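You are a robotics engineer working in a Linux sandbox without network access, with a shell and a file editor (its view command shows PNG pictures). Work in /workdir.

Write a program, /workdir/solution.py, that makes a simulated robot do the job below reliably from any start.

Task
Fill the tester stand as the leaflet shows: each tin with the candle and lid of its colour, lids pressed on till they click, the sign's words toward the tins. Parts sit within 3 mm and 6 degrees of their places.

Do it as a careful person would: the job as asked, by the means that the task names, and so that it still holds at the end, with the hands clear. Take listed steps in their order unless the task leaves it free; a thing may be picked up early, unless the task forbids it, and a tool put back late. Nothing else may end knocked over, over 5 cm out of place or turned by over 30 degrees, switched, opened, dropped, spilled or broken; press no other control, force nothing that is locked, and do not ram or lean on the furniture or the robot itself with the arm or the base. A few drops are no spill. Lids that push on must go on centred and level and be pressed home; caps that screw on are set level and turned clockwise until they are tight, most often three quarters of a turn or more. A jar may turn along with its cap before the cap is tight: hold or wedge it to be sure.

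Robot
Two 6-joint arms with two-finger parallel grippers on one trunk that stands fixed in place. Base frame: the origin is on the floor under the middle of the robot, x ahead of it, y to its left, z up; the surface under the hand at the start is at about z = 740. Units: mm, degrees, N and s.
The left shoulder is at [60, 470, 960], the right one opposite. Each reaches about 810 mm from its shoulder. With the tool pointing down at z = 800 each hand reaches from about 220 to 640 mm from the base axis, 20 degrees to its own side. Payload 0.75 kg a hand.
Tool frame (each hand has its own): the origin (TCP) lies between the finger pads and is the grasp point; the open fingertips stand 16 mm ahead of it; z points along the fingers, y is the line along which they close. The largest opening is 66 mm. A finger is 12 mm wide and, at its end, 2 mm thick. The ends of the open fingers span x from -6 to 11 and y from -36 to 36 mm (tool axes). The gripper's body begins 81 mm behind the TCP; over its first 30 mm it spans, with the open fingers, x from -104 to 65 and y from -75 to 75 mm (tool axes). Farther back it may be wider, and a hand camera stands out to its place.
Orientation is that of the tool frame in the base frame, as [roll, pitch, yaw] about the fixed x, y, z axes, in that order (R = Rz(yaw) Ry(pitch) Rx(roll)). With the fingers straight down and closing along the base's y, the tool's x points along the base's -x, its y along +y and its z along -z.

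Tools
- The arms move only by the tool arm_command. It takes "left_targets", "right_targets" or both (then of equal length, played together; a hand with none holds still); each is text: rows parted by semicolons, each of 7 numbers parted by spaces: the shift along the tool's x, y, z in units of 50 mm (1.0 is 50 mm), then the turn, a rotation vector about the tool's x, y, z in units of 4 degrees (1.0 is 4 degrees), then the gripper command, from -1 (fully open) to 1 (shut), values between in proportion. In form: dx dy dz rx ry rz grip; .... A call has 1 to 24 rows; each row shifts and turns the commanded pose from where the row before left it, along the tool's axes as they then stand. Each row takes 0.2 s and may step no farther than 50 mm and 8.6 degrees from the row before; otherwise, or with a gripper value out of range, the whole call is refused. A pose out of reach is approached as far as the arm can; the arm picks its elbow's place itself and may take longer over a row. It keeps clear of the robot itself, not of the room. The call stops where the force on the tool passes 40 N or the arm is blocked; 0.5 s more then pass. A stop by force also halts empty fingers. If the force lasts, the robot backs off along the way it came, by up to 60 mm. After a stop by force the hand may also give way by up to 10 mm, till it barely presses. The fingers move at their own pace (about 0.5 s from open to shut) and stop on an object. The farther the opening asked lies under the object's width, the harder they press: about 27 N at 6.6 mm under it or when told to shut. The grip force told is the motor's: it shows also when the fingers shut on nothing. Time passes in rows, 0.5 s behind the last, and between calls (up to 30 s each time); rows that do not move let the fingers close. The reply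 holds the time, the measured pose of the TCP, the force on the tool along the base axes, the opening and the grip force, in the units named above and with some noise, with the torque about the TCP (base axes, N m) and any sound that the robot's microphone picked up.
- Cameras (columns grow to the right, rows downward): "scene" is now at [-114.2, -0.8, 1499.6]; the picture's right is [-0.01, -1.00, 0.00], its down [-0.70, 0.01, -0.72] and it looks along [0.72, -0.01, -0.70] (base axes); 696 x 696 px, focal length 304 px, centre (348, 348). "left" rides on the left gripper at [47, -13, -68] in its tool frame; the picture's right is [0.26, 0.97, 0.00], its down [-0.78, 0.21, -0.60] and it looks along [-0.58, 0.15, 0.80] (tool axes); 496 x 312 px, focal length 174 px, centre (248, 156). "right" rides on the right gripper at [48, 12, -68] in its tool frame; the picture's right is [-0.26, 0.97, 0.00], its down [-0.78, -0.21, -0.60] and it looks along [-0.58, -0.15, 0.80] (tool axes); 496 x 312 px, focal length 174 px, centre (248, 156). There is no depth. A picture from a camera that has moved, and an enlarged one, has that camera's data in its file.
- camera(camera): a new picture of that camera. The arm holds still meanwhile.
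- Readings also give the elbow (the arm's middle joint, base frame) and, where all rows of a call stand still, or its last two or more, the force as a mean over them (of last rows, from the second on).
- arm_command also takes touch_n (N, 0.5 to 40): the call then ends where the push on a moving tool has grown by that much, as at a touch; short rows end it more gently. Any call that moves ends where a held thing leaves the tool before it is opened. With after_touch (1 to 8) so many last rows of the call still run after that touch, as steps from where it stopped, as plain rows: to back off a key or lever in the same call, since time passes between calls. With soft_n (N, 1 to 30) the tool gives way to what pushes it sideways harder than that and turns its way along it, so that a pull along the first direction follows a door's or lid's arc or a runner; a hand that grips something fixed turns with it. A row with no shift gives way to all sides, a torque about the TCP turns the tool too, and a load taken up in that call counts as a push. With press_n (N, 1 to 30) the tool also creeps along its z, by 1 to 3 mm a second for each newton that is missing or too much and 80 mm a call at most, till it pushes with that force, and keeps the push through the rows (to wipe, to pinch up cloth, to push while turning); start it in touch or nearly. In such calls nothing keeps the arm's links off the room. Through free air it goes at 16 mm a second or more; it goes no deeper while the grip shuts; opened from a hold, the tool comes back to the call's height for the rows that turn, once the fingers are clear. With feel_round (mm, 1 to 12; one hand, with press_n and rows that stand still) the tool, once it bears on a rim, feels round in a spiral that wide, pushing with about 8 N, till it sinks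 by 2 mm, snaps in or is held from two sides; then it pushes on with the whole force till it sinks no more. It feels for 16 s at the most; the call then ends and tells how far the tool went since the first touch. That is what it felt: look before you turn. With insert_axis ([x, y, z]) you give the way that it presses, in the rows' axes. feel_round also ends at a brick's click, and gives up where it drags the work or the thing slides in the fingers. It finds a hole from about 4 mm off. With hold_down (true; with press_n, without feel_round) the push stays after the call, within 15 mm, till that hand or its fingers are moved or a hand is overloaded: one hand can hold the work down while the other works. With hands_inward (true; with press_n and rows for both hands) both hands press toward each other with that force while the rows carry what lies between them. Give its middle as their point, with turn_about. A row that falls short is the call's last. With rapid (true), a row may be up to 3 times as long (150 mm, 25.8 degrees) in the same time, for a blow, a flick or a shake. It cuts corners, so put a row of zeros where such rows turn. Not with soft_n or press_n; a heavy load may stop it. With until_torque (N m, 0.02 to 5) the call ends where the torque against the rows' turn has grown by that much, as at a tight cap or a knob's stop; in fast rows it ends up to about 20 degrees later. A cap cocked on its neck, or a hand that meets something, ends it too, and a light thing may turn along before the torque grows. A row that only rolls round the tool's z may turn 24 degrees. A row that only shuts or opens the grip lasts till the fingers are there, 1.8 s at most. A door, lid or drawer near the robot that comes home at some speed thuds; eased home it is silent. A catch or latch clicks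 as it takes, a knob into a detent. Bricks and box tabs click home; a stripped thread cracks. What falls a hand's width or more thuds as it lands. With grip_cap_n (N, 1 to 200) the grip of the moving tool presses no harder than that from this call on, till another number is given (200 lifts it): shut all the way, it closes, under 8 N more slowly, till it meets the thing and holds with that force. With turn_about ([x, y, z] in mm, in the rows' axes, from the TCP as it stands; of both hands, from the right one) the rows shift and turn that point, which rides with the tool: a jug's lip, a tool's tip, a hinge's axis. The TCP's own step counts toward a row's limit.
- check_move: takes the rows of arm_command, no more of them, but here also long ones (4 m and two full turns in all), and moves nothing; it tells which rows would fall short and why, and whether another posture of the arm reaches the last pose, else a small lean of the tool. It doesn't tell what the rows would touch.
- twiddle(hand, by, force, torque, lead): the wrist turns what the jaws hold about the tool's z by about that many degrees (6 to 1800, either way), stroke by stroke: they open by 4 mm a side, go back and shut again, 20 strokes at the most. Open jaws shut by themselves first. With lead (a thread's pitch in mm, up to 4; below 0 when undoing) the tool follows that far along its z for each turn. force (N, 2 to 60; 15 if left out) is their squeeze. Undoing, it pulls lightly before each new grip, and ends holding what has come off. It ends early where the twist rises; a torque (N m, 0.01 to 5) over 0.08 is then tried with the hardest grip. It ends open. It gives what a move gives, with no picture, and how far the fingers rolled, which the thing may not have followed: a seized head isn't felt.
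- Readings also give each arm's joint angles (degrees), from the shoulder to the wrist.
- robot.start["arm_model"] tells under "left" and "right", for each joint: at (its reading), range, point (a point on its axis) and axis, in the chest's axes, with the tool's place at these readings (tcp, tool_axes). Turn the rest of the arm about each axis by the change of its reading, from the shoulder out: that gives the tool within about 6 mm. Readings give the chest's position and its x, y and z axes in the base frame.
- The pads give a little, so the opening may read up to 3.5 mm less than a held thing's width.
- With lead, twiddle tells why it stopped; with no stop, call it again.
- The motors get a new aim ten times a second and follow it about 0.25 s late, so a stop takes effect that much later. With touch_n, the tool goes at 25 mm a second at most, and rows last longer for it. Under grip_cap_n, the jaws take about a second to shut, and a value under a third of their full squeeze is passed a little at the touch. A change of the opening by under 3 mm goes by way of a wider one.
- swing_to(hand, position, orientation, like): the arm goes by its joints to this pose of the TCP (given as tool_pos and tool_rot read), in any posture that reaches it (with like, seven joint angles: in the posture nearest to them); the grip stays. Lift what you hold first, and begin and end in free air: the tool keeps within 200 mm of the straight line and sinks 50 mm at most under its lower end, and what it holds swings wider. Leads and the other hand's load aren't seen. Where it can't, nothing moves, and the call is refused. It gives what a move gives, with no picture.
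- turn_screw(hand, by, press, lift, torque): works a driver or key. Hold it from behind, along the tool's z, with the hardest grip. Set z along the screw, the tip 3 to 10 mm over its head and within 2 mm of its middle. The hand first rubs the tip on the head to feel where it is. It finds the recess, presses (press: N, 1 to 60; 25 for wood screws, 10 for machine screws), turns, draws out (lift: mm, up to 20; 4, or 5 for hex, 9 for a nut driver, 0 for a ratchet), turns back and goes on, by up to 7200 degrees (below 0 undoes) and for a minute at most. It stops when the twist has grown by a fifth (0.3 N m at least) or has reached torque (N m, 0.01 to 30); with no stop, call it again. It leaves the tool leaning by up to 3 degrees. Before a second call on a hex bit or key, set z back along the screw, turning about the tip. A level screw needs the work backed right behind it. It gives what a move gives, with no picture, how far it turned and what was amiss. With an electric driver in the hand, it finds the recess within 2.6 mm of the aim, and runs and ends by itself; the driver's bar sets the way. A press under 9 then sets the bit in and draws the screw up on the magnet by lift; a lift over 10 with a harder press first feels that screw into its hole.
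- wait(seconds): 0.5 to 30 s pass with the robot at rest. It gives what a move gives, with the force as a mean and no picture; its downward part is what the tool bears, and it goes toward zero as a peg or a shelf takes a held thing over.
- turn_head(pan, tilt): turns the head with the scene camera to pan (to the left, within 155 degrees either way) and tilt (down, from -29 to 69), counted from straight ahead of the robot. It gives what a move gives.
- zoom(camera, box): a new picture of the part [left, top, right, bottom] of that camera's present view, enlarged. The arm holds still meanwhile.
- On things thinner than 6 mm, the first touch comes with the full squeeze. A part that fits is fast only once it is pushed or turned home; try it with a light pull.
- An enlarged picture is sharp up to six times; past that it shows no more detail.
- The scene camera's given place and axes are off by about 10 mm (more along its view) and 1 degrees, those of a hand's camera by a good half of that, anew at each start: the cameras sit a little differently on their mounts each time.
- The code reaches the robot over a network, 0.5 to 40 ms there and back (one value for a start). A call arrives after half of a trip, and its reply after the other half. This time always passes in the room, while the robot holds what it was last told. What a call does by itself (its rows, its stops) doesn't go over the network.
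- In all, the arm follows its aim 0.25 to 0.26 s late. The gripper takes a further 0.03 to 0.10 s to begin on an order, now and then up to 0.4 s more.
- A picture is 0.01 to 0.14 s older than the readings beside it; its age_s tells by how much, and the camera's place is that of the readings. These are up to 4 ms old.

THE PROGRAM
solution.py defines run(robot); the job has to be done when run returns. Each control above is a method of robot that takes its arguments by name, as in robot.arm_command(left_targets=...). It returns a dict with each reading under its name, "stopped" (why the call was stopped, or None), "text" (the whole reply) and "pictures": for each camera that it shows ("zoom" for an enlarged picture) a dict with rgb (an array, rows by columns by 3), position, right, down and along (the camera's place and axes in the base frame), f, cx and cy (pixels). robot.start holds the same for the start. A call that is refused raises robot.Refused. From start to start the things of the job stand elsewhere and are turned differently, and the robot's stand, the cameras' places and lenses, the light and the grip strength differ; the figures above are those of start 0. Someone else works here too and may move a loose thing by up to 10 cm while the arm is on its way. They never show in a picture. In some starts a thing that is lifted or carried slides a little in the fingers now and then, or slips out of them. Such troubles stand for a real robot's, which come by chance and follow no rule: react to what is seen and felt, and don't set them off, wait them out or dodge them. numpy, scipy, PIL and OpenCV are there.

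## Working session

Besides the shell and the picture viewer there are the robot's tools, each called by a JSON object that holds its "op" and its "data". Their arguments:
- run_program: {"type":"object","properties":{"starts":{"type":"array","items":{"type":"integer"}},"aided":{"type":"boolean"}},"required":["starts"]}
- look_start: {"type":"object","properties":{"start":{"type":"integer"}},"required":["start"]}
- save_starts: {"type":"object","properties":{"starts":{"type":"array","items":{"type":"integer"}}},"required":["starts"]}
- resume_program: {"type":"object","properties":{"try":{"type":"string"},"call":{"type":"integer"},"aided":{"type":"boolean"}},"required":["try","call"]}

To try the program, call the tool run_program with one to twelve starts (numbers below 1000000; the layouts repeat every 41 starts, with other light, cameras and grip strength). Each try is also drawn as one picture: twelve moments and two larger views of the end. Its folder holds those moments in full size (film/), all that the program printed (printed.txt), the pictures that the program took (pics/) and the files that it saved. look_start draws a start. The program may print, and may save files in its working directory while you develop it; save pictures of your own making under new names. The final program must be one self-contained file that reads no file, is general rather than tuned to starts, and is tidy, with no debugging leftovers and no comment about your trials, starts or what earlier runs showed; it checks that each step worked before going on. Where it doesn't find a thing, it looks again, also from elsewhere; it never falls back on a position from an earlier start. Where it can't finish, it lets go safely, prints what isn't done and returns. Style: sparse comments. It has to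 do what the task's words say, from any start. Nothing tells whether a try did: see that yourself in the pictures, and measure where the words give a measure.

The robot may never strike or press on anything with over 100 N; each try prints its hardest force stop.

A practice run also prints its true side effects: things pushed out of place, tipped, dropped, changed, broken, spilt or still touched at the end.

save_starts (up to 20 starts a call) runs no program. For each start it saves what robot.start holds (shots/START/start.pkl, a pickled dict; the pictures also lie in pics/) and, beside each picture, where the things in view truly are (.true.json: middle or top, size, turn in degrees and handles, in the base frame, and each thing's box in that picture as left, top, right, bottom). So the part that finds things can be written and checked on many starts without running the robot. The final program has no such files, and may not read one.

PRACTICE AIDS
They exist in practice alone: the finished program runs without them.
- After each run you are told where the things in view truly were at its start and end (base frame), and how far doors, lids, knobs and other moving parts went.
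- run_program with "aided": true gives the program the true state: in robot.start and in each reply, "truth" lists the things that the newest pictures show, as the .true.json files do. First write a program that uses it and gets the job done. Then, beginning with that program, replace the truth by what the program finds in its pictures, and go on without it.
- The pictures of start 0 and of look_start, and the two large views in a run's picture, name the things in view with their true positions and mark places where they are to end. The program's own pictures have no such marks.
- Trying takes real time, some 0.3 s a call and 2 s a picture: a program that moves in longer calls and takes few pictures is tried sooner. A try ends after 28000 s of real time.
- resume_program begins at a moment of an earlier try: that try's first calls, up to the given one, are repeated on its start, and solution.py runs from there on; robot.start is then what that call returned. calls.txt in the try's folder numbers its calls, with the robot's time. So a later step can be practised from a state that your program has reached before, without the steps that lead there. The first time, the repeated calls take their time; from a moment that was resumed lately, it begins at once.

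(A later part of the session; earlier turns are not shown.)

```bash
cd /workdir; cat src/e_kit.py src/f_arm.py
```

```text
class Kit:
    """What is known of the things on the table, and the scene camera that watches them."""

    def __init__(self, robot):
        self.robot = robot
        self.wide = View(robot.camera(camera='scene')['pictures']['scene'])
        view = self.zoom(guess_board(self.wide).p, 600)
        self.board, self.stand, self.holder = find_board(view), Stand(pose()), None
        self.fixtures = find_leaflet(view, self.board)
        find_stand(view, self.board, self.stand)
        self.rounds = {(k, c): Round(k, c, pose()) for k in SIZES for c in COLOURS}
        self.sign = Sign(pose())
        self.parts = [*self.rounds.values(), self.sign]
        for part in self.parts:
            part.state = LOST
        self.find_lost(view, [])
        things = self.landmarks()
        for reaches in ((4, 3), (3, 2, 2)):
            free = {t: self.play(t, 3.0) for t in things[1:]}
            refine(view, things, self.obstacles(), {view: spread([6, 6, 8], 0.6, view.T), **free}, reaches)
        self.wide.T = view.T

    def zoom(self, point, half):
        u = self.wide.project(point)
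        n = int(min(half * self.wide.f / norm(point - self.wide.T[:3, 3]), self.wide.size.min() / 2))
        left, top = np.clip(u - n, 0, self.wide.size - 2 * n).astype(int).tolist()
        view = View(self.robot.zoom(camera='scene', box=[left, top, left + 2 * n, top + 2 * n])['pictures']['zoom'])
        view.T = self.wide.T
        return view

    def having(self, *states):
        return [part for part in self.parts if part.state in states]

    def mark(self, part, state, T=None):
        T = part.T if T is None else T
        part.state, part.carrier = state, self.base_of(part) if state == SEATED else None
        part.T = T

    def load_of(self, thing):
        return [part for part in self.having(SEATED) if part.carrier.moves_with(thing)]

    def landmarks(self):
        resting = [self.board, self.stand] + self.having(LOOSE)
        return resting + [part for thing in resting for part in self.load_of(thing)]

    def obstacles(self, but=()):
        return [t for t in self.landmarks() + self.fixtures if not any(map(t.moves_with, but))]

    def play(self, thing, shift):
        """How far a resting thing may be from its known pose."""
        spin = 0.1 if isinstance(thing, Round) and upright(thing.T) else shift * (1.0 if thing is self.sign else 0.4)
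        if angle(thing.axis, EZ) > 0.5 or (thing is self.stand and overhang(self.board, thing) > 15):
            return spread([shift, shift, 0.8], [2.5, 2.5, spin])
        return spread([shift, shift, 0.005], [0.005, 0.005, spin])

    def base_of(self, part):
        return self.stand if part.kind in ('tin', 'sign') else self.rounds['tin', part.colour]

    def place_of(self, part):
        """Where the part belongs, and how far above that it enters its base."""
        if part.kind == 'sign':
            return self.stand.T @ pose([0, SLOT_Y, SLOT_FLOOR]), STAND_TOP - SLOT_FLOOR
        if part.kind == 'tin':
            return self.stand.T @ pose([*POCKETS[part.colour], POCKET_FLOOR]), STAND_TOP - POCKET_FLOOR
        tin, z = self.base_of(part), SEAT_IN_TIN[part.kind]
        return tin.T @ pose(z * EZ), tin.height - z

    def survey(self, screens):
        """Checks that things are still where they were, and finds those that are not."""
        view = self.zoom(self.board.p, 600)
        things, blockers = self.landmarks(), self.obstacles() + screens
        before = {t: t.T for t in things if not t.carrier}
        fit = refine(view, things, blockers, {t: self.play(t, 1.5) for t in before}, (3, 2, 2))
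        note('survey', *[f'{t.name}:{fit.share[t]:.2f}/{fit.sought[t]}' + (f'({norm(t.p - before[t][:3, 3]):.1f})' if t in before else '') for t in things])  #DBG
        trace_picture(view, [fit], 's')  #DBG
        for thing, T in before.items():
            if thing is not self.board and norm(thing.p - T[:3, 3]) < 2.5:
                thing.T = T
        if fit.sought.get(self.stand, 0) > 30 and fit.share[self.stand] < 0.5:
            find_stand(view, self.board, self.stand, self.load_of(self.stand), screens)
        for part in things[2:]:
            others = [t for t in blockers[1:] if t is not part]
            in_sight = fit.sought.get(part, 0) > 12 and not (part.kind == 'candle' and part.carrier)
            if in_sight: part.like = likeness(view, part, view.masks[part.material], others)  #DBG
            if in_sight and likeness(view, part, view.masks[part.material], others) < (0.25 if part.carrier else 0.45):
                note('gone', part.name, part.like)  #DBG
                self.mark(part, LOST)
        note('   like', *[f'{getattr(t, "like", 0):.2f}' for t in things[2:]])  #DBG
        self.find_lost(view, screens)

    def find_lost(self, view, screens):
        for fallen in (False, True):
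            others = self.obstacles([self.board, self.holder]) + screens
            found = [(merit, part, T) for part in self.having(LOST)
                     for merit, T in sightings(view, part, self.board, others, fallen)]
            for merit, part, T in best_first(found):
                middle = apply(T, part.height / 2 * EZ)
                taken = any(norm(middle - p.middle) < 25 for p in self.having(LOOSE) if p.colour == part.colour)
                if part.state == LOST and merit > 0.25 and not taken:
                    self.mark(part, LOOSE, T)
                    part.merit = merit  #DBG
                    note('found', part.name, round(merit, 2), part.middle.round(), round(angle(part.axis, EZ)))  #DBG
                    if part is self.sign:
                        self.read_sign(view)

    def read_sign(self, view):
        """Settles which face of the sign has the words; upright, it stands in its holder."""
        sign = self.sign
        if sign.axis[2] > 0.9 and not self.holder:
            sign.T = shifted(sign.T, view.on_plane(view.project(sign.middle), sign.middle[2] + 2) - sign.middle)
            self.holder = Block(sign.T, box_solid([-36, -12, -2], [36, 12, HOLDER_DEPTH]))
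            self.fixtures.append(self.holder)
        face = [(x, 0, z) for x in range(-24, 25) for z in range(18, 66)]
        shade = sample(view.value, view.project(apply(sign.T, face)))
        words = (shade > np.percentile(shade, 25) + 25).mean()
        sign.words = words  #DBG
        if (words > 0.04) != (apply(inv(sign.T), view.T[:3, 3])[1] < 0):
            sign.T = sign.T @ pose(R=turn(180 * EZ))
UPPER_ARM = np.array([59.55, 0.0, 300.0])
FOREARM, WRIST = 300.0, 199.74
CHAIN = ((EZ, 0 * EX), (EY, UPPER_ARM), (EY, FOREARM * EX), (EX, 0 * EX), (EY, 0 * EX), (EX, WRIST * EX))
FLANGE = np.array([[0.0, 0, 1], [0, 1, 0], [-1, 0, 0]])
JOINT_RANGE = np.array([[-120, -40, -54, -150, 14, -165], [120, 67, 70, 150, 122, 165]])
CUBE = lattice([-1] * 3, [1] * 3, 0.17)
ROW_SHIFT, ROW_TURN, MOST_ROWS = 50.0, 4.0, 24


def leaning(heading, lean):
    """The tool pointing down, its tip leaning out toward the heading."""
    return turn(heading * EZ) @ turn(-lean * EY) @ np.diag([-1.0, 1, -1])


def forward(joints):
    """The tool's pose from the shoulder, and its nudge per degree of each joint."""
    p, R, pivots, axes = np.zeros(3), np.eye(3), [], []
    for a, (axis, link) in zip(joints, CHAIN):
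        pivots.append(p)
        axes.append(R @ axis)
        R = R @ turn(a * axis)
        p = p + R @ link
    return pose(p, R @ FLANGE), np.c_[np.radians(np.cross(axes, p - pivots)), axes].T


def inverse(T):
    x, y, z = T[:3, 3] - WRIST * T[:3, 2]
    upper, span, rise = norm(UPPER_ARM), norm([x, y, z]), np.arctan2(z, np.hypot(x, y))
    near, far = (np.arccos(min(1.0, (a * a + span * span - b * b) / (2 * a * span)))
                 for a, b in ((upper, FOREARM), (FOREARM, upper)))
    waist, shoulder, droop = np.degrees([np.arctan2(y, x), np.arccos(UPPER_ARM[0] / upper) - rise - near, far - rise])
    W = turn(-droop * EY) @ turn(-waist * EZ) @ T[:3, :3] @ FLANGE.T
    wrist = np.arctan2(W[1, 0], -W[2, 0]), np.arccos(np.clip(W[0, 0], -1, 1)), np.arctan2(W[0, 1], W[0, 2])
    return np.array([waist, shoulder, droop - shoulder, *np.degrees(wrist)])


def between(A, B, shift, twist):
    """Poses on the straight way from A to B, in steps no longer than shift and twist."""
    x = offset(B, A)
    n = max(1, int(np.ceil(max(norm(x[:3]) / shift, norm(x[3:]) / twist))))
    return [nudged(A, x * (k + 1) / n) for k in range(n)]


class Arm:
    """Moves a tool to true poses, allowing for errors in the readings and for sticky joints."""

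    def __init__(self, robot, side):
        self.robot, self.side = robot, side
        self.shoulder = np.add(robot.start['chest position'], robot.start['arm_model'][side]['point'][1])
        self.errors = np.zeros(15)  # of the joints, the shoulder's place and the tool's seat
        self.doubt = np.diag(np.square([1.5, 1, 1.3, 2.5, 2.5, 4, 12, 12, 3, 1, 1, 1, 0.4, 0.4, 0.4]))
        self.lags = np.array([[-0.12, -2.4, -0.8, -0.2, -0.25, -0.2], [0.12, -0.25, 0.05, 0.2, 0.2, 0.2]])
        self.band = self.lags.copy()
        self.opening, self.sounds, self.joints = FULL_GAP, '', None
        self.read(robot.start)
        self.command = self.joints

    def read(self, reply):
        mirror = 1 if self.side == 'right' else -1
        joints = np.delete(reply[f'{self.side}_joint angles'], 2) * [mirror, 1, 1, mirror, 1, mirror] - 90 * np.eye(6)[2]
        T, J = forward(joints)
        joints += np.linalg.pinv(J[:3]) @ (reply[f'{self.side}_tool_pos'] - self.shoulder - T[:3, 3])
        if self.joints is not None:
            self.doubt[9:, 9:] += spread(0.3, 0.08) * min(norm(joints - self.joints) / 30, 1)
        self.joints, self.reply = joints, reply
        self.sounds += reply.get('heard') or ''
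        self.gap = reply[f'{self.side}_finger_gap']
        self.force = np.array(reply.get(f'{self.side}_mean force', reply[f'{self.side}_ft_force']))

    def seat(self):
        return nudged(pose(), self.errors[9:])

    def pose_at(self, joints):
        return shifted(forward(joints + self.errors[:6])[0], self.shoulder + self.errors[6:9]) @ self.seat()

    def joints_for(self, T):
        return inverse(shifted(T @ inv(self.seat()), -self.shoulder - self.errors[6:9])) - self.errors[:6]

    @property
    def tool(self):
        return self.pose_at(self.joints)

    def sensitivity(self):
        T, J = forward(self.joints + self.errors[:6])
        return np.c_[J, np.eye(6, 3), np.kron(np.eye(2), T[:3, :3])]

    def learn(self, T, cov):
        """Takes in that the tool was seen at T."""
        H = self.sensitivity()
        gain = self.doubt @ H.T @ np.linalg.inv(H @ self.doubt @ H.T + cov)
        before = self.errors
        for _ in range(2):
            self.errors = before + gain @ (offset(T, self.tool) + H @ (self.errors - before))
        self.doubt = self.doubt - gain @ H @ self.doubt
        self.errors[9:] = offset(self.seat() @ inv(self.tool) @ T, pose())

    def strain(self, T):
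        """How awkward a pose is; infinite if it is out of reach."""
        joints = self.joints_for(T)
        room = np.minimum(joints - JOINT_RANGE[0], JOINT_RANGE[1] - joints)
        if room.min() < 0:
            return np.inf
        tight = np.maximum(1 - room / [10, 5, 20, 30, 20, 30], 0)
        return tight ** 2 @ [1, 1, 5, 1, 2, 1] + (joints[3] / 90) ** 2 + (joints[5] / 150) ** 2

    def heading(self, p):
        x, y, _ = p - self.shoulder
        return np.degrees(np.arctan2(y, x))

    def send(self, rows, **options):
        grip = 1 - 2 * self.opening / FULL_GAP
        text = '; '.join(' '.join(f'{v:.5f}' for v in (*x[:3] / ROW_SHIFT, *x[3:] / ROW_TURN, grip)) for x in rows)
        self.read(self.robot.arm_command(**{f'{self.side}_targets': text}, **options))
        trace_call(self, rows)  #DBG

    def drive(self, commands):
        """Plays joint commands. If the robot stops short, it holds the pose that it has reached."""
        poses = [forward(self.command)[0]]
        for joints in commands:
            poses += between(poses[-1], forward(joints)[0], 48, 8.4)
        at, rows = poses[0], []
        was = self.command, self.joints  #DBG
        for T in poses[1:]:
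            rows.append(offset(inv(at) @ T, pose()).round(1))
            at = at @ nudged(pose(), rows[-1])
        for k in range(0, len(rows), MOST_ROWS):
            self.send(rows[k:k + MOST_ROWS])
            if self.reply['stopped']:
                self.command = self.joints
                raise Setback(f'the {self.side} arm stopped: {self.reply["stopped"]}')
        self.command = inverse(at)
        keep('drive', self.side, *was, list(commands), self.command, self.joints, self.force, self.lags.copy(), sys._getframe(1).f_code.co_name, sys._getframe(2).f_code.co_name, bool(getattr(self, 'held', None)))  #DBG

    def follow(self, path):
        """Goes through true poses. Each joint is commanded ahead by the lag it last showed that way."""
        at, commands, way = self.joints, [self.command], np.full(6, -1)
        for T in path:
            goal = self.joints_for(T)
            moves = np.abs(goal - at) > [0.02, 0.03, 0.03, 0.12, 0.08, 0.3]
            way, at = np.where(moves, goal > at, way), np.where(moves, goal, at)
            commands.append(np.where(moves, goal + self.lags[way, range(6)], commands[-1]))
        self.drive(commands[1:])
        lag = self.command - self.joints
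        surprise = (way >= 0) * (lag - self.lags[way, range(6)])
        self.band = np.sort([*(self.lags + 0.5 * surprise), lag], 0)[::2]
        self.lags[way, range(6)] += 0.3 * surprise
        trace_follow(self, path[-1], way)  #DBG

    def line(self, T, step=20.0):
        self.follow(between(self.tool, T, step, 6))

    def creep(self, point, goal, free=True):
        """Brings a point of the tool to a goal nearby. A command that only shifts is followed most finely,
        and a joint stays put while its lag is within its band."""
        J, before = self.sensitivity()[:, :6], self.joints
        wrist = -np.linalg.solve(J[3:, 3:], J[3:, :3])
        effect = J[:3].T + np.cross(np.radians(J[3:].T), self.tool[:3, :3] @ point)
        wanted, best = goal - apply(self.tool, point), np.zeros(3)
        for size in (2.4, 0.5, 0.1):
            steps = best + size * CUBE
            lag = self.command - self.joints + np.c_[steps, steps @ wrist.T]
            turns = lag - lag.clip(*self.band)
            cost = (turns @ effect - wanted) ** 2 @ [1, 1, 0.4] + 0.2 * (turns[:, 2] != 0) + 0.1 * norm(steps) ** 2
            best = steps[cost.argmin()]
        A = forward(self.command)[0]
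        B = shifted(A, apply(forward(self.command + [*best, 0, 0, 0])[0], -WRIST * EZ) - apply(A, -WRIST * EZ))
        self.drive([inverse(T) for T in between(A, B, 5, 6)])
        if free:
            lag, turned = self.command - self.joints, self.joints - before
            self.band += 0.5 * (lag - self.band) * [turned < -0.08, turned > 0.08]
            self.band = np.sort([*self.band, lag], 0)[::2]
        trace_follow(self, self.tool, [-1] * 6)  #DBG

    def grip(self, opening, **options):
        self.opening = min(opening, FULL_GAP)
        self.send([np.zeros(6)] * 3, **options)

    def swing(self, T):
        """Goes to a pose as read, which also makes the command known."""
        orientation = Rotation.from_matrix(T[:3, :3]).as_euler('xyz', degrees=True)
        self.read(self.robot.swing_to(hand=self.side, position=T[:3, 3].tolist(), orientation=orientation.tolist()))
        self.command = inverse(shifted(T, -self.shoulder))
```

```bash
cd /workdir; cat src/g_hand.py src/h_plan.py
```

```text
HAND_BODY = np.vstack([lattice(lo, hi, 30) for lo, hi in (([-24, -72, -111], [35, 72, -45]),
                                                          ([35, -40, -111], [65, 40, -68]),
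                                                          ([-104, -25, -124], [-58, 25, -85]))])


def hand_points(gap):
    """Points on the hand, and the room that each should keep."""
    fingers = np.vstack([finger_section(back, gap, side) for back in (0, 6, 12, 20, 30, 45) for side in (-1, 1)])
    return np.r_[fingers, HAND_BODY], np.r_[np.zeros(len(fingers)), np.full(len(HAND_BODY), 5.0)]


def part_points(part):
    if part.kind == 'sign':
        return lattice(*Sign.corners, 20)
    return np.vstack([part.radius * spokes(12) + z * EZ for z in (0, part.height)])


def width_across(part, grasp):
    """The part's width between the fingers."""
    return 2 * np.abs(grasp[:2, 1]) @ SIGN_HALF if part.kind == 'sign' else 2 * part.radius


def clearance(X, margin, obstacles):
    return (np.min([X[..., 2] - TABLE_Z] + [t.distance(X) for t in obstacles], 0) - margin).min()


class Hand(Arm):
    """An arm with its gripper and camera."""

    def __init__(self, robot, side):
        super().__init__(robot, side)
        self.kit = self.held = self.held_width = self.in_hand = None
        view = View(robot.start['pictures'][side])
        self.mount = inv(self.tool) @ view.T
        self.home = pose([300, np.sign(self.shoulder[1]) * 600, 1000], leaning(0, 0))

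    def picture(self):
        return View(self.robot.camera(camera=self.side)['pictures'][self.side])

    def screens(self):
        """Blocks that cover the hand and the forearm."""
        tool = self.tool
        wrist, elbow = apply(tool, -WRIST * EZ), np.array(self.reply[f'{self.side}_elbow'])
        return [Block(tool, box_solid([-108, -80, -230], [70, 80, -40])),
                Block(tool, box_solid([-30, -62, -45], [35, 62, 18 + (self.held.height if self.held else 0)])),
                Block(pose(elbow, align(EZ, wrist - elbow)), box_solid([-50, -50, -60], [50, 50, 340]))]

    def calibrate(self):
        """Finds how the camera sits from the fingers, and the arm's errors from looks at the board."""
        heading = self.heading(self.kit.board.p)
        out = turn(heading * EZ) @ EX
        nominal, mounts, shots = self.mount, [], []
        for reach, z, twist, lean in ((330, 940, 0, -5), (400, 900, 35, 5), (430, 900, -35, 15)):
            self.line(pose([*(self.shoulder + reach * out)[:2], z], leaning(heading + twist, lean)), 40)
            view = self.picture()
            view.T, fingers = nominal, Fingers(self.gap)
            fit = search(view, [fingers], [], view, {view: spread([4, 4, 7], 0.5, nominal)})
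            note('mount', offset(view.T, nominal), fit.share)  #DBG
            mounts.append((fit.share.get(fingers, 0), view.T))
            self.mount = best_first(mounts)[0][1]
            self.locate(view)

    def blockers(self, tool):
        load = [Block(tool @ self.in_hand, self.held.solid)] if self.held else []
        return self.kit.obstacles() + finger_blocks(tool, self.gap) + load

    def locate(self, view, target=None):
        """Finds the tool's true pose from the picture, and the target's."""
        kit = self.kit
        view.T = self.tool @ self.mount
        things = kit.landmarks()
        before = {t: t.T for t in things[1:] if not t.carrier}
        H = self.sensitivity()
        cov = H @ self.doubt @ H.T + spread(0.7, 0.2)
        if np.trace(cov[3:, 3:]) > 1:
            search(view, things, self.blockers(self.tool), view, {view: cov})
        free = {view: cov, **{t: kit.play(t, 3.0 if t is target else 1.0) for t in before}}
        fit = refine(view, things, self.blockers(view.T @ inv(self.mount)), free, (6, 4, 2, 2))
        seen, good = view.T @ inv(self.mount), fit.total() > 40 and fit.overall() > 0.35
        note('  look', self.side[0], offset(seen, self.tool).round(1), fit.total(), round(fit.overall(), 2), *([target.name, offset(target.T, before[target]).round(1), fit.count.get(target), round(fit.share.get(target, 0), 2)] if target else []))  #DBG
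        trace_picture(view, [fit, getattr(view, 'held_fit', None)], self.side[0])  #DBG
        for thing, T in before.items():
            if not (thing is target and good and fit.found(thing)):
                thing.T = T
        if good:
            self.learn(seen, 4 * fit.cov[view] + spread(0.2, 0.06))
        view.T = self.tool @ self.mount
        return fit if good else Fit()

    def see_held(self, view):
        """Finds how the held part sits in the fingers."""
        part, world, fingers = self.held, self.held.T, finger_blocks(pose(), self.gap)
        view.T, results = self.mount, []
        for scale in (0.2, 1, 3):
            part.T, free = self.in_hand, {part: spread([3 * scale, 0.5, 3 * scale], [scale, 5 * scale, 0.7])}
            if scale < 3:
                fit = refine(view, [part], fingers, free, (8, 5, 3, 2))
            elif best_first(results)[0][0] < 0.7:
                fit = search(view, [part], fingers, part, free, (8, 5, 3, 2))
            else:
                break
            results.append((fit.merit(part) - 0.05 * scale, part.T))
        merit, T = best_first(results)[0]
        note('  held', offset(T, self.in_hand).round(1), [round(r[0], 2) for r in results], 'loose', offset(results[1][1], self.in_hand).round(1))  #DBG
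        view.held_fit = fit  #DBG
        keep('held', view.rgb, view.T, view.f, view.centre, part.kind, part.colour, self.in_hand, T, self.tool, self.gap, self.kit.stand.T)  #DBG
        part.T = world
        if merit < 0.3:
            raise Setback(f'the {part.name} is not in sight between the fingers')
        self.in_hand = T

    def look(self, target=None):
        view = self.picture()
        if self.held:
            self.check_grip()
            self.see_held(view)
        return view, self.locate(view, target)

    def inspect(self, view, part, guesses):
        """Sets the part to the best fit from some poses with their covariances; the first ones are preferred."""
        before, blockers, results = part.T, self.blockers(self.tool), []
        for part.T, cov in guesses:
            merit = refine(view, [part], blockers, {part: cov}, (8, 5, 3, 2)).merit(part)
            results.append((merit - 0.03 * len(results), part.T))
        if best_first(results)[0][0] < 0.6:
            part.T = before
            fit = search(view, [part], blockers, part, {part: spread(10, 10)}, (8, 5, 3, 2))
            results.append((fit.merit(part) - 0.15, part.T))
        merit, T = best_first(results)[0]
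        note('  inspect', part.name, offset(T, before).round(1), [round(r[0], 2) for r in results], 'z', T[2, 3].round(1), 'tilt', angle(T[:3, 2], EZ).round(1))  #DBG
        keep('inspect', view.rgb, view.T, view.f, view.centre, part.kind, part.colour, part.state, T, self.tool, self.gap, self.kit.stand.T)  #DBG
        part.T = T if merit > 0.4 else before
        return merit > 0.4

    def grips(self):
        return self.gap > max(0.6 * self.held_width - 3, 1.0)

    def check_grip(self):
        if not self.grips():
            raise Setback(f'the {self.held.name} is not in the fingers')

    def outline(self):
        X, margin = hand_points(self.gap)
        if not self.held:
            return X, margin
        load = apply(self.in_hand, part_points(self.held))
        return np.r_[X, load], np.r_[margin, np.zeros(len(load))]

    def glide(self, A, B):
        """A straight way for the tool along which the joints turn evenly."""
        a, b = self.joints_for(A), self.joints_for(B)
        n = int(max(norm(A[:3, 3] - B[:3, 3]) / 30, np.abs(b - a).max() / 5)) + 2
        shares = 0.5 - 0.5 * np.cos(np.linspace(0, np.pi, n + 1))
        return [pose(A[:3, 3] + s * (B - A)[:3, 3], self.pose_at(a + s * (b - a))) for s in shares]

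    def travel(self, T):
        """Goes up, across and down to T, as low as the things on the way allow."""
        start, (X, margin) = self.tool, self.outline()
        routes = []
        for z in np.arange(min(start[2, 3], T[2, 3]), 1040, 12):
            A, B = (shifted(P, max(z - P[2, 3], least) * EZ) for P, least in ((start, 0), (T, 15)))
            across = self.glide(A, B)
            swept = np.array([apply(P, X) for P in across])
            room = min(clearance(swept, margin, self.kit.obstacles()), swept[..., 2].min() - BOARD_Z - 33)
            routes.append((min(room, 18) - 0.02 * z, between(start, A, 15, 6)[:-1] + across + between(B, T, 12, 6)))
            if room > 18:
                break
        self.follow(best_first(routes)[0][1])

    def miss(self, aim, point):
        """How far a point of the tool lies beside aim's z axis, and how high on it."""
        x, y, height = apply(inv(aim) @ self.tool, point)
        self.rt = (apply(self.tool, point) - apply(aim, height * EZ)) @ turn(self.joints[0] * EZ)  #DBG
        return np.hypot(x, y), height

    def line_up(self, aim, point, height, tolerance, step=4.0):
        """Comes down aim's z axis to that height, and tells whether the point is on the axis."""
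        for _ in range(9):
            aside, now = self.miss(aim, point)
            note('     line_up r %.1f t %.1f h %.1f' % (*self.rt[:2], now - height))  #DBG
            if now < height + 1.2 and aside < tolerance:
                return True
            self.creep(point, apply(aim, max(min(height, now), now - step) * EZ))
        return False

    def lower(self, aim, point, floor, push):
        """Goes down aim's z axis to the floor, a click or about that many newtons. Returns the height."""
        asked = height = self.miss(aim, point)[1]
        idle = self.force
        while height > floor + 0.7 and 'snap' not in self.sounds:
            asked = min(asked, height) - np.clip(height - floor, 1.5, 3.5)
            self.creep(point, apply(aim, asked * EZ), free=False)
            height = self.miss(aim, point)[1]
            note('     lower r %.1f t %.1f h %.1f asked %.1f F %.1f' % (*self.rt[:2], height, asked, (self.force - idle) @ aim[:3, 2]))  #DBG
            if height - asked + (self.force - idle) @ aim[:3, 2] > 2 * push:
                break
        if height > asked + 2:
            self.creep(point, apply(self.tool, point), free=False)
        return height
GRIP_DEPTH = {'tin': 14.0, 'candle': 10.0, 'lid': 7.5, 'sign': 20.0}
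LEANS = (0, 10, 17, 24, 30, 35, 40, 45, 50, 55, 60, 65)
CANDLE_DROP = 22.0


def grasp_on(part, heading, lean):
    """The tool's pose in the part's frame."""
    return pose((part.height - GRIP_DEPTH[part.kind]) * EZ, leaning(heading, lean)) @ pose(-PINCH)


class Planner:
    """Chooses the hand and its poses for taking a part to a place."""

    def __init__(self, kit, hands, part):
        self.kit, self.hands, self.part = kit, hands, part
        self.obstacles = kit.obstacles([part])

    def spins(self, hand, T, grasp):
        """The grasps that are as good as this one, since the part is round."""
        if self.part.kind == 'sign':
            return [grasp]
        x, y, _ = np.cross(EZ, T[:3, 3] - hand.shoulder if upright(T) else T[:3, 2]) @ T[:3, :3]
        square = np.degrees(np.arctan2(y, x) - np.arctan2(grasp[1, 1], grasp[0, 1]))
        return [pose(R=turn((square + a) * EZ)) @ grasp for a in range(0, 360, 12 if upright(T) else 180)]

    def crowding(self, T, grasp, extra):
        X, margin = hand_points(min(width_across(self.part, grasp) + extra, FULL_GAP))
        X = apply(T @ grasp, X)
        room = clearance(np.array([X + 3 * way_up(T), X + 25 * way_up(T)]), margin, self.obstacles)
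        return 3 * max(1 - room / 6, 0) ** 2 if room > 0.5 else np.inf

    def best_spin(self, hand, T, grasp, extra):
        options = [(max(hand.strain(shifted(T @ g, h * way_up(T))) for h in (0, 35)), g)
                   for g in self.spins(hand, T, grasp)]
        best = np.inf, grasp
        for strain, g in sorted(options, key=lambda o: o[0]):
            if strain < best[0]:
                best = min(best, (strain + self.crowding(T, g, extra), g), key=lambda o: o[0])
        return best

    def holds(self, T):
        """The ways to hold the part at T, or as it is held now: cost, hand and grasp."""
        if T is None:
            return [(0, hand, inv(hand.in_hand)) for hand in self.hands if hand.held]
        sign = self.part.kind == 'sign'
        senses = (1, -1) if sign or not upright(T) else (1,)
        ways = []
        for hand, lean, sense, heading in itertools.product(self.hands, LEANS, senses, range(0, 360, 90 if sign else 360)):
            cost, grasp = self.best_spin(hand, T, grasp_on(self.part, heading, sense * lean), 20)
            if cost < np.inf:
                ways.append((cost + ((lean - 12) / 22) ** 2 + (sense < 0) * lean / 20 + (heading % 180 > 0) * 2, hand, grasp))
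        return ways

    def carry(self, holds, T):
        """The best of these holds for going to T: its cost, the hand, and the grasp as it is at either end."""
        ways = [(np.inf, None, None, None)]
        for cost, hand, take in holds:
            more, put = self.best_spin(hand, T, take, 6)
            ways.append((cost + more, hand, take, put))
        return min(ways, key=lambda w: w[0])

    def free_spots(self):
        """Poses at which the part can be set down, and what each costs; both hands reach the first ones best."""
        kit, sign = self.kit, self.part.kind == 'sign'
        X = apply(kit.board.T, lattice([*(40 - BOARD_HALF), 0], [*(BOARD_HALF - 40), 0], 12)[::2])
        room = np.min([t.distance(X + 6 * EZ) for t in self.obstacles[1:]], 0) - (45 if sign else self.part.radius)
        far = np.max([norm(X - hand.shoulder) for hand in self.hands], 0)
        spots = []
        for k in np.argsort(far - 2 * np.minimum(room, 40)):
            if room[k] > 12 and all(norm(X[k] - p) > 40 for p in spots):
                spots.append(X[k])
        if not sign:
            return [(3, pose(p)) for p in spots[:4]]
        flat = [pose(p + SIGN_HALF[1] * EZ, turn(yaw * EZ) @ turn(tip * EX)) @ pose(-SIGN_HEIGHT / 2 * EZ)
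                for p in spots[:4] for yaw in range(0, 360, 45) for tip in (90, -90)]
        return [(5, kit.holder.T @ pose(R=turn(a * EZ))) for a in (0, 180) if kit.holder] + [(9, T) for T in flat]

    def first_leg(self):
        """Returns the hand, the grasps, and a spot to set the part down at if it can't go straight to its place."""
        part = self.part
        goal = self.kit.place_of(part)[0] @ pose((part.kind == 'candle') * CANDLE_DROP * EZ)
        holds = self.holds(None if part.state == HELD else part.T)
        least, *best = *self.carry(holds, goal), None
        for extra, spot in self.free_spots():
            cost, *way = self.carry(holds, spot) if extra + 1 < least else (np.inf,)
            if cost + extra < least:
                cost += extra + self.carry(self.holds(spot), goal)[0]
                if cost < least:
                    least, best = cost, [*way, spot]
        self.total = least  #DBG
        if least == np.inf:
            raise Setback(f'no hand can take the {part.name} to its place')
        return best
```

```bash
cd /workdir; cat src/i_job.py src/y_debug.py dev/build.py dev/brief.py dev/show.py dev/util.py dev/only.py
```

```text
def upward(T, point=(0, 0, 0)):
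    """A pose at a point of T whose z axis is the way in and out."""
    return pose(apply(T, point), align(EZ, way_up(T)))


class Job:
    def __init__(self, robot, hands):
        self.hands, self.busy = hands, None
        self.kit = Kit(robot)

    def use(self, hand):
        """Only one hand is over the board at a time."""
        if self.busy is hand:
            return
        if self.busy:
            self.busy.travel(self.busy.home)
        self.busy = hand
        if hand and not hand.kit:
            hand.kit = self.kit
            hand.calibrate()

    def survey(self):
        self.kit.survey([block for hand in self.hands for block in hand.screens()])

    def sight(self, hand, part):
        """Finds a loose part from close by. Returns how far it is from where it was thought to be."""
        kit, before = self.kit, part.T
        view, _ = hand.look(part)
        if not hand.inspect(view, part, [(part.T, kit.play(part, 3)), *resting_poses(part, kit.board)]):
            kit.mark(part, LOST)
            raise Setback(f'the {part.name} is no longer where it was')
        return norm(offset(part.T, before))

    def pick(self, hand, part, grasp):
        """Returns False where the part lies otherwise than the grasp was planned for."""
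        note('PICK', part.name, hand.side, round(angle(grasp[:3, 2], -EZ)))  #DBG
        pinch, width = apply(grasp, PINCH), width_across(part, grasp)
        depth = apply(inv(upward(part.T, pinch)) @ part.T, part_points(part))[:, 2].max()
        hand.opening = min(width + 22, FULL_GAP)
        hand.travel(shifted(part.T @ grasp, (depth + 35) * way_up(part.T)))
        if self.sight(hand, part) > 10:
            return False
        hand.line(shifted(part.T @ grasp, (depth + 12) * way_up(part.T)), 6)
        if self.sight(hand, part) > 5:
            return False
        aim = upward(part.T, pinch)
        if not (hand.line_up(aim, PINCH, depth + 5, 2, 7) and hand.line_up(aim, PINCH, 0.3, 1.5, 7)):
            if norm(hand.miss(aim, PINCH)) > 4:
                raise Setback(f'the fingers do not get round the {part.name}')
        if self.sight(hand, part) > 5:
            raise Setback(f'the {part.name} has moved under the fingers')
        hand.held, hand.held_width, hand.in_hand = part, width, inv(hand.tool) @ part.T
        hand.in_hand[1, 3] -= apply(hand.in_hand, pinch)[1]
        self.kit.mark(part, HELD)
        hand.grip(0)
        note('  gripped', hand.gap, apply(hand.in_hand, pinch) - PINCH)  #DBG
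        if not (hand.grips() and width - 5 < hand.gap < width + 2):
            self.let_go(hand, LOST, part.T)
            raise Setback(f'the fingers did not close on the {part.name}')
        hand.line(shifted(hand.tool, 28 * aim[:3, 2]), 6)
        hand.look()
        return True

    def let_go(self, hand, state, T):
        hand.grip(max(hand.gap, hand.held_width - 1) + 8)
        self.kit.mark(hand.held, state, T)
        hand.held = None

    def put(self, hand, part, grasp, spot):
        """Sets the held part into its place, or down at a spot."""
        kit, final = self.kit, spot is None
        note('PUT', part.name, final)  #DBG
        entry = kit.place_of(part)[1] if final else HOLDER_DEPTH * (part.kind == 'sign' and upright(spot))

        def place():
            return kit.place_of(part)[0] if final else spot

        def tool_at(height):
            T = place()
            R = T[:3, :3] @ grasp[:3, :3] @ hand.in_hand[:3, :3]
            R = T if part.kind == 'sign' else align(R[:, 2], T[:3, 2]) @ R
            return pose(T[:3, 3] + height * way_up(T), R) @ inv(hand.in_hand)

        def look():
            fit = hand.look(kit.stand if final else None)[1]
            if final and not fit.found(kit.stand):
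                raise Setback('the stand is no longer where it was')

        hand.travel(tool_at(entry + 28))
        look()
        for attempt in range(5):
            hand.line(tool_at(entry + 12), 5)
            look()
            aim, foot, hand.sounds = upward(place()), hand.in_hand[:3, 3], ''
            if hand.line_up(aim, foot, entry + 3, 0.8 + 0.2 * attempt if entry else 3):
                tips = apply(inv(hand.in_hand), hand_points(hand.gap)[0])[:, 2].min()
                floor = entry + 2 - tips if final and part.kind == 'candle' else -4
                height = hand.lower(aim, foot, floor, 11 if final and part.kind == 'lid' else 3.5)
                note('  lowered', round(height, 1), hand.sounds)  #DBG
                if not entry or 'snap' in hand.sounds or height < entry - 5:
                    break
            hand.line(shifted(hand.tool, (entry + 28 - hand.miss(aim, foot)[1]) * aim[:3, 2]), 5)
        else:
            raise Setback(f'the {part.name} does not go in')
        self.let_go(hand, SEATED if final else LOOSE, place())
        hand.line(shifted(hand.tool, (GRIP_DEPTH[part.kind] + 25) * aim[:3, 2]), 6)
        if final and part.kind == 'lid' and 'snap' not in hand.sounds:
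            self.press(hand, part)
        if final:
            self.check(hand, part)

    def press(self, hand, part):
        """Pushes on the middle of a part with the shut fingers."""
        note('PRESS', part.name)  #DBG
        aim = upward(part.T, part.height * EZ)
        corners = finger_section(0, 0, 1)[::2]
        tip = corners[(apply(hand.tool, corners) @ aim[:3, 2]).argmin()]
        hand.opening = 2
        hand.line(shifted(hand.tool, apply(aim, 16 * EZ) - apply(hand.tool, tip)), 5)
        hand.line_up(aim, tip, 10, 2)
        hand.lower(aim, tip, -5, 16)
        hand.line(shifted(hand.tool, 30 * aim[:3, 2]), 6)
        hand.grip(FULL_GAP)

    def check(self, hand, part):
        kit = self.kit
        view, _ = hand.look(kit.stand)
        place = kit.place_of(part)[0]
        found = hand.inspect(view, part, [(place, spread([0.5, 0.5, 0.1], 0.1)), (place, spread(3, [4, 4, 1]))])
        miss = apply(inv(place), part.p)
        note('  CHECK', part.name, found, miss.round(1), angle(part.axis, place[:3, 2]).round(1))  #DBG
        if not found or norm(miss) > (6 if part.kind == 'candle' else 3) or angle(part.axis, place[:3, 2]) > 6:
            kit.mark(part, LOOSE if found else LOST)
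            raise Setback(f'the {part.name} does not sit in its place')
        part.T = place @ pose([*miss[:2] * min(1, (POCKET_RADIUS - SIZES['tin'][0]) / norm(miss[:2])), 0])

    def back_off(self):
        """Clears the scene camera's view after a setback."""
        hand = self.busy
        if hand.held and not hand.grips():
            self.kit.mark(hand.held, LOST)
            hand.held = None
        if hand.tool[2, 3] < 900:
            hand.line(shifted(hand.tool, 35 * EZ), 6)
        if hand.held:
            side = apply(self.kit.board.T, [-np.sign(hand.shoulder[1]) * 250, -30, 130])
            hand.travel(pose(side, leaning(hand.heading(side), 10)))
        else:
            hand.opening = FULL_GAP
            self.use(None)

    def attempt(self, step, *args):
        """Runs a step; after a setback, says so and backs off."""
        try:
            step(*args)
            return True
        except Setback as setback:
            print(setback)
            note('SETBACK', setback)  #DBG
        for _ in range(3):
            try:
                return bool(self.busy and self.back_off())
            except Setback as setback:
                print(setback)
        return False

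    def advance(self, part):
        self.survey()
        if part.state == LOST:
            raise Setback(f'the {part.name} is not in sight')
        hand, take, put, spot = Planner(self.kit, self.hands, part).first_leg()
        self.use(hand)
        if part.state == HELD or self.pick(hand, part, take):
            self.put(hand, part, put, spot)

    def install(self, part):
        for _ in range(7):
            if part.state != SEATED and self.kit.base_of(part).state in (None, SEATED):
                self.attempt(self.advance, part)


def run(robot):
    robot = Counted(robot)  #DBG
    hands = [Hand(robot, side) for side in ('left', 'right')]
    for hand in hands:
        hand.swing(hand.home)
    job = Job(robot, hands)
    for part in job.kit.parts:
        if part.kind in globals().get('ONLY', [part.kind]):  #DBG
          job.install(part)
    job.use(None)
    job.survey()
    print('not done:', [p.name for p in job.kit.parts if p.state != SEATED])
    trace_picture(job.kit.zoom(job.kit.stand.p, 150), [], 'end')  #DBG
import pickle, time, os, sys
np.set_printoptions(suppress=True, precision=2, linewidth=220)
_OUT = []
_CALLS = [0]
_T0 = time.time()


def note(*a):
    if not _OUT:
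        _OUT.append(open('out.txt', 'w'))
    print(f'[{_CALLS[0]}]', *a, file=_OUT[0], flush=True)


class Counted:
    def __init__(self, robot):
        self.robot, self.start, self.Refused = robot, robot.start, robot.Refused

    def __getattr__(self, name):
        def call(**k):
            _CALLS[0] += 1
            return getattr(self.robot, name)(**k)
        return call


def trace_call(arm, rows):
    r = arm.reply
    extra = {k: v for k, v in r.items() if v and not k.startswith(('left', 'right', 'chest', 'head', 'clock', 'text', 'pictures', 'truth'))}
    if extra:
        note('  !!', extra)


def trace_follow(arm, T, way):
    note('     mv', arm.side[0], apply(arm.tool, PINCH).round(1), 'err', offset(arm.tool, T).round(1), 'F', arm.force.round(), 'gap', arm.gap,
         ''.join('-+.'[w] for w in way), 'lag', (arm.command - arm.joints), 'q', arm.joints.round())


def trace_picture(view, fits, tag, **data):
    k = 2 if view.size[0] < 600 else 1
    im = cv2.resize(view.rgb, None, fx=k, fy=k, interpolation=cv2.INTER_CUBIC)
    for fit in fits:
        if hasattr(fit, 'E'):
            for u, g in zip((fit.E.u + .5) * k - .5, fit.good):
                cv2.circle(im, (int(round(u[0])), int(round(u[1]))), 1, (0, 255, 255) if g else (255, 0, 0), -1)
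    cv2.imwrite(f'v{_CALLS[0]:04d}_{tag}.jpg', im[..., ::-1], [cv2.IMWRITE_JPEG_QUALITY, 88])


def keep(tag, *data):
    with open(tag + '.pkl', 'ab') as f:
        pickle.dump((_CALLS[0], *data), f)
import glob,sys
def text(debug):
    out=[]
    for f in sorted(glob.glob('/workdir/src/*.py')):
        if 'debug' in f and not debug: continue
        L=[l for l in open(f).read().rstrip('\n').split('\n') if debug or '#DBG' not in l]
        out.append('\n'.join(L))
    return '\n\n\n'.join(out)+'\n'
if __name__=='__main__':
    t=text('final' not in sys.argv)
    for a in sys.argv[1:]:
        if a.endswith('.py'): t+='\n\n'+open(a).read()
    open('/workdir/solution.py','w').write(t); compile(t,'s','exec'); print(len(t.split('\n')),'lines')
import sys,glob,os,re
d=sorted(glob.glob('/workdir/runs/*'+(sys.argv[1] if sys.argv[1]!='-' else '')),key=os.path.getmtime)[-1]
lo,hi=map(int,sys.argv[2:4]) if len(sys.argv)>3 else (0,99999)
skip=sys.argv[4].split(',') if len(sys.argv)>4 else ['mv']
last=None
for l in open(d+'/out.txt'):
    m=re.match(r'\[(\d+)\] +(\S+)(.*)',l)
    if not m or not lo<=int(m[1])<=hi or m[2] in skip: continue
    t=re.sub(r' +',' ',m[3]).replace('[ ','[').replace(' ]',']').replace('-0. ','0 ').replace('. ',' ').replace('.]',']')
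    t=re.sub(r'np.float64\(([^)]*)\)',r'\1',t)
    if m[2] in('line_up','lower'):
        t=re.sub(r' (r|t|h|asked|F) ',' ',t)
        print(('' if last==m[2] else f'\n{m[1]} {m[2]}')+t+';',end='')
    else: print(f'\n{m[1]} {m[2]}{t}',end='')
    last=m[2]
print()
import sys,glob,os
from util import *
d=sys.argv[1]; d=sorted(glob.glob('/workdir/runs/*'+(d if d!='-' else '')),key=os.path.getmtime)[-1]
ims=[]
for n in sys.argv[3:]:
    for f in sorted(glob.glob(f'{d}/v{int(n):04d}_*.jpg')):
        im=cv2.imread(f)[...,::-1].copy(); cv2.putText(im,n,(5,30),0,1,(255,255,0),2); ims.append(im)
c=int(sys.argv[2]); w=min(992,1500//c); montage(ims,c,size=(w,w*312//496 if ims[0].shape[0]!=ims[0].shape[1] else min(w,696)))
import numpy as np, cv2, pickle, glob, json
np.set_printoptions(suppress=True,precision=2,linewidth=200)
def montage(ims,cols,path='/workdir/dev/m.png',size=None):
    if size is None: size=(max(i.shape[1] for i in ims),max(i.shape[0] for i in ims))
    w,h=size; rows=-(-len(ims)//cols); M=np.zeros((rows*h,cols*w,3),np.uint8)
    for k,im in enumerate(ims):
        if im.ndim==2: im=np.dstack([im]*3)
        s=min(w/im.shape[1],h/im.shape[0]); im=cv2.resize(np.ascontiguousarray(im).astype(np.uint8),(int(im.shape[1]*s),int(im.shape[0]*s)),interpolation=cv2.INTER_AREA if s<1 else cv2.INTER_CUBIC)
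        M[k//cols*h:k//cols*h+im.shape[0],k%cols*w:k%cols*w+im.shape[1]]=im
    cv2.imwrite(path,M[...,::-1])
import os
if os.path.exists('/workdir/dev/m.png'): os.remove('/workdir/dev/m.png')
def truth(s):
    T={}
    for c in ('scene','left','right'):
        for x in json.load(open(f'/workdir/shots/{s%41}/pics/000_{c}.true.json'))['things']: T[x['name'].replace(' tester','')]=x
    return T
def kept(d,tag):
    out=[]
    for p in sorted(glob.glob(f'/workdir/runs/{d}/{tag}.pkl')):
        with open(p,'rb') as f:
            while True:
                try: out.append(pickle.load(f))
                except EOFError: break
    return out
ONLY=['sign']
```

View /workdir/start0/pics/000_scene.png

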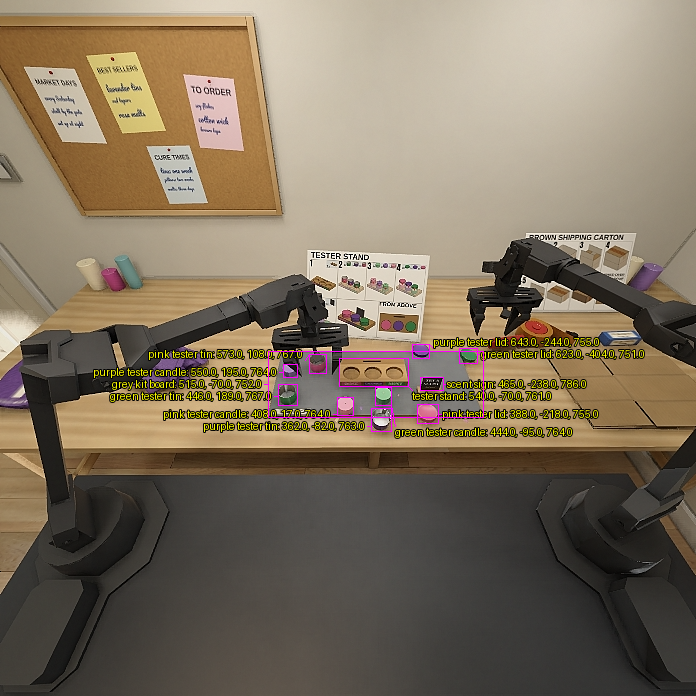

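```bash
cd /workdir; ls runs | tail -20; python3 dev/brief.py 019*_3 0 999 mv,look,mount,survey,like,held,inspect | head -80
```

```text
008_start16
008_start23
008_start28
008_start7
009_start5
010_start5
011_start5
012_start5
013_start5
014_start5
015_start5
016_start5
017_start5
018_start2
018_start3
019_start2
019_start20
019_start24
019_start3
020_start3Traceback (most recent call last):
  File "/workdir/dev/brief.py", line 2, in <module>
    d=sorted(glob.glob('/workdir/runs/*'+(sys.argv[1] if sys.argv[1]!='-' else '')),key=os.path.getmtime)[-1]
      ~~~~~~~~~~~~~~~~~~~~~~~~~~~~~~~~~~~~~~~~~~~~~~~~~~~~~~~~~~~~~~~~~~~~~~~~~~~~~~~~~~~~~~~~~~~~~~~~~~~^^^^
IndexError: list index out of range
```

```bash
cd /workdir; python3 dev/brief.py 019_start3 0 999 mv,mount,survey,like,inspect | cut -c1-420 | head -70; python3 dev/brief.py 019_start2 0 999 mv,mount,survey,like,inspect,found | cut -c1-420 | head -40
```

```text
4 find_stand [0.86, 0.86, 0.68, 0.68, 0.86]
4 found pink lid 0.96 [453 -379 746] 0
4 found pink candle 0.92 [334 164 752] 0
4 found purple lid 0.91 [436 -38 755] 0
4 found green candle 0.89 [501 314 757] 14
4 found purple candle 0.87 [609 296 761] 0
4 found green tin 0.78 [639 201 767] 0
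4 found green lid 0.72 [373 -153 752] 12
4 found pink tin 0.67 [417 84 767] 0
4 found purple tin 0.58 [638 -89 767] 0
4 found sign 0.49 [469 -183 784] 0
7 look r [6.3 1.3 2 -2.7 -0.3 3.3] 494 0.85
9 look r [0 0 -0.8 0 0.3 0.2] 398 0.81
11 look r [0.4 0.2 0.4 0.1 0.1 -0] 433 0.9
11 PICK sign right 50
13 look r [-0.3 0.7 0 0.1 0.5 -0.1] 418 0.89 sign [2.1 0.3 0 0 0 0.2] 79 1.0
15 look r [-0.3 0 -0.2 0.1 0 -0] 431 0.98 sign [0.1 -0.1 0 0 0 -0.2] 94 1.0
15 line_up -0.8 0.5 6.1; -0.8 0.2 -0.3; -0.8 0.2 24.4; 1.2 -0.3 18.1; 1.3 0.7 11.3; 0.4 0.6 4.5; -0.1 0.1 0.3;
21 look r [0.2 -0.8 -0.7 -0.1 -0.2 -0] 433 0.98 sign [0.3 -0.6 0 0 0 0.3] 99 0.97
22 gripped 55.0 [-0.08 0 0.06]
24 held [0.7 -0.3 -0.5 0.2 -0.2 0.2] [0.96, 0.92] loose [0.8 -0.3 -0.6 0.7 0.1 0.4]
24 look r [0.1 -0.4 -0.2 0.1 0 0] 335 0.99
24 PUT sign True
26 held [0 0 0 0.1 0.3 0] [0.92, 0.89] loose [0.1 -0.1 -0.1 0.7 0.6 0.3]
26 look r [0 0.6 -0.5 -0.1 0 0.1] 284 0.91 stand [0.3 0.4 0 0 0 0.1] 169 1.0
28 held [0.1 0 -0.1 0.1 0.2 0] [0.85, 0.82] loose [0.1 0 -0.1 0.4 0.3 0.2]
28 look r [0.2 0 -0.2 0 0 -0.1] 334 0.9 stand [0 0.4 0 0 0 -0] 209 0.97
28 line_up -1.1 0.2 5.0; 0.6 0.4 0.8;
30 lower 1.4 0.3 12.6 10.3 0.1; 1.3 0.0 8.6 6.8 0.1; 0.9 -1.0 7.1 3.3 2.1; 2.0 -2.8 6.6 -0.2 6.1;
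34 lowered 6.6 
37 held [0.3 0 -0.4 0 0.6 -0] [0.75, 0.69] loose [0.3 0 -0.4 0.3 0.7 0.1]
37 look r [0.2 0.7 0.1 0 -0.1 0] 325 0.9 stand [-2.5 -2.7 0 0 0 -0.6] 202 0.98
37 line_up 3.0 0.8 6.1; 0.7 0.4 1.2;
39 lower -0.8 -0.1 9.3 10.7 0.3; 0.9 -0.8 7.7 5.8 3.4; 1.3 -1.6 6.8 2.3 3.5;
42 lowered 6.8 
45 held [0 0 0.1 0.1 0.1 0.1] [0.87, 0.86] loose [-0.1 0 0.1 0.3 0 0.2]
45 look r [-0.2 0 -0.2 0 0 -0] 317 0.89 stand [-1.2 -0.5 0 0 0 -0] 195 0.96
45 line_up 0.4 -0.2 7.4; -0.3 0.2 3.7; -0.2 -0.2 -0.5;
48 lower 0.0 -0.0 9.1 9.0 0.3; 0.6 -0.7 7.2 5.5 1.9; 1.0 -1.0 6.9 2.0 3.2;
51 lowered 6.9 
54 held [0 0 0 0 -0.1 0] [0.72, 0.68] loose [-0.1 0 0.1 0.3 -0.1 0.1]
54 look r [0 0.1 -0.1 0 0 0] 318 0.9 stand [-0.1 0 0 0 0 -0] 197 0.97
54 line_up -0.1 0.3 8.2; -0.9 0.7 1.9; 0.6 -0.4 0.7;
57 lower -0.2 -0.4 10.4 10.2 -0.9; 0.4 -0.1 7.9 6.7 -1.4; 1.3 -0.8 7.3 3.2 0.9; 1.7 -1.6 7.0 -0.3 4.3;
61 lowered 7.0 
64 held [0.1 0 -0.2 0.1 0.2 0.1] [0.92, 0.89] loose [0.1 0 -0.2 0.3 0.3 0.2]
64 look r [0 0 0 -0.1 0 0] 317 0.92 stand [-0.7 -0.2 0 0 0 0.1] 194 0.98
64 line_up -0.6 -0.8 8.7; -0.2 -0.7 3.5; -0.7 0.1 -1.3;
67 lower 0.2 0.4 8.3 8.2 0.3; 0.7 -0.6 7.4 4.7 1.2; -0.1 -2.0 1.3 1.2 -0.2; -0.1 -1.9 -0.5 -2.3 0.3; -0.3 -2.1 -3.8 -5.8 1.2;
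71 lowered -3.8 
74 look r [-0.7 0 0.2 0 0.1 -0.1] 239 0.74 stand [1.4 -0.3 0 0 0 -1.1] 75 0.89
74 CHECK sign True [0.2 0.2 -5.5] 0.2
74 SETBACK the sign does not sit in its place
78 gone sign 0.34637964774951074
78 found sign 0.27 [582 -19 784] 0
78 PICK sign right 50
81 look r [0.3 -0.2 0 -0.1 -0.1 0.1] 191 0.7 sign [3 2.8 0 0 0 0.9] 43 0.57
83 look r [0.1 0.1 -0.2 0.1 0.1 -0.1] 269 0.65 sign [3.3 0.7 0 0 0 0.3] 31 0.37
84 SETBACK no hand can take the sign to its place
88 gone sign 0.2641843971631206
88 found sign 0.28 [582 -19 784] 0
88 PICK sign right 50
91 look r [-0.1 -0.1 -0.2 0 -0.1 0.1] 196 0.71 sign [3.2 2.7 0 0 0 0.8] 41 0.55
93 look r [0.2 0.2 0.2 0 0.1 -0] 269 0.65 sign [3.1 0.7 0 0 0 0.1] 34 0.39
94 SETBACK no hand can take the sign to its place
98 gone sign 0.2736185383244207
98 found sign 0.26 [582 -19 784] 0
98 PICK sign right 50
101 look r [-0.3 -0.4 -0.2 0 0 -0] 199 0.73 sign [2.9 2.7 0 0 0 0.8] 42 0.55

4 find_stand [0.86, 0.86, 0.69, 0.69, 0.86]
7 look l [2.6 15.6 -0.2 -1.4 3 -2.2] 561 0.93
9 look l [1.7 -0.2 1.1 0.3 0.1 -0.1] 532 0.9
11 look l [-0.7 -1.5 0.1 -0.1 0.3 -0] 582 0.88
11 PICK sign left 45
13 look l [0.1 -0.3 1.2 -0.1 0.1 -0] 287 0.94 sign [0 0 0 0 0 -1.1] 100 0.99
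15 look l [-0.2 -0.5 -0.2 0.1 0 -0.1] 338 0.94 sign [0.1 -0.3 0 0 0 0] 116 0.98
15 line_up -2.3 -0.4 2.5; 0.9 0.4 -0.3; 0.9 0.4 24.4; 1.0 0.1 17.6; 0.3 0.3 11.6; -0.5 -1.4 4.5; -0.5 -1.5 -1.5; 0.2 0.5 -1.4;
22 look l [-0.4 -0.1 -0.2 0 0 -0] 348 0.93 sign [0.2 -1.8 0 0 0 -0.1] 109 0.99
23 gripped 2.9 [-2.35 0 0.48]
25 held [-0.2 -0.3 0.4 0.1 -0.3 -1] [0.74, 0.74] loose [-0.9 0 2.2 0.1 -1.3 -0.6]
25 look l [0 0 -0.5 0.1 0 -0] 232 0.91
25 PUT sign True
27 held [-0.5 0.1 0.3 0 -0.1 -0.2] [0.84, 0.8] loose [-1 0.4 2.1 -0.3 -2.1 0.2]
27 look l [0.2 0.7 0 0 0.1 -0.1] 348 0.99 stand [-0.4 -0.2 0 0 0 -0.1] 190 1.0
29 held [-0.1 0 0.2 0 -0.2 0] [0.76, 0.74] loose [-0.2 0.1 1.5 0 -0.9 0.3]
29 look l [0.2 0.4 0.2 0 0 -0] 364 0.99 stand [0.2 0.5 0 0 0 0.1] 207 1.0
29 line_up 0.1 -1.5 7.2; -0.7 0.5 3.8; -0.8 0.4 -2.1; -0.6 -0.8 -2.6; -0.5 -0.9 -2.8; -0.6 -0.1 -3.9;
35 lower -1.0 1.0 5.1 5.6 1.6; -0.3 -0.1 0.4 1.6 0.4; 0.3 0.4 -2.4 -3.1 3.1; 0.7 0.5 -2.4 -4.7 4.4; 0.8 0.4 -2.5 -6.3 3.9;
40 lowered -2.5 
43 look l [-0.3 0.2 -0.3 -0.1 -0.1 -0] 405 0.9 stand [0.1 0.2 0 0 0 -0.1] 165 0.99
43 CHECK sign True [1.3 0.4 -5.1] 0.4
43 SETBACK the sign does not sit in its place
47 gone sign 0.1702127659574468
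47 SETBACK the sign is not in sight
48 SETBACK the sign is not in sight
49 SETBACK the sign is not in sight
50 SETBACK the sign is not in sight
51 SETBACK the sign is not in sight
52 SETBACK the sign is not in sight
```

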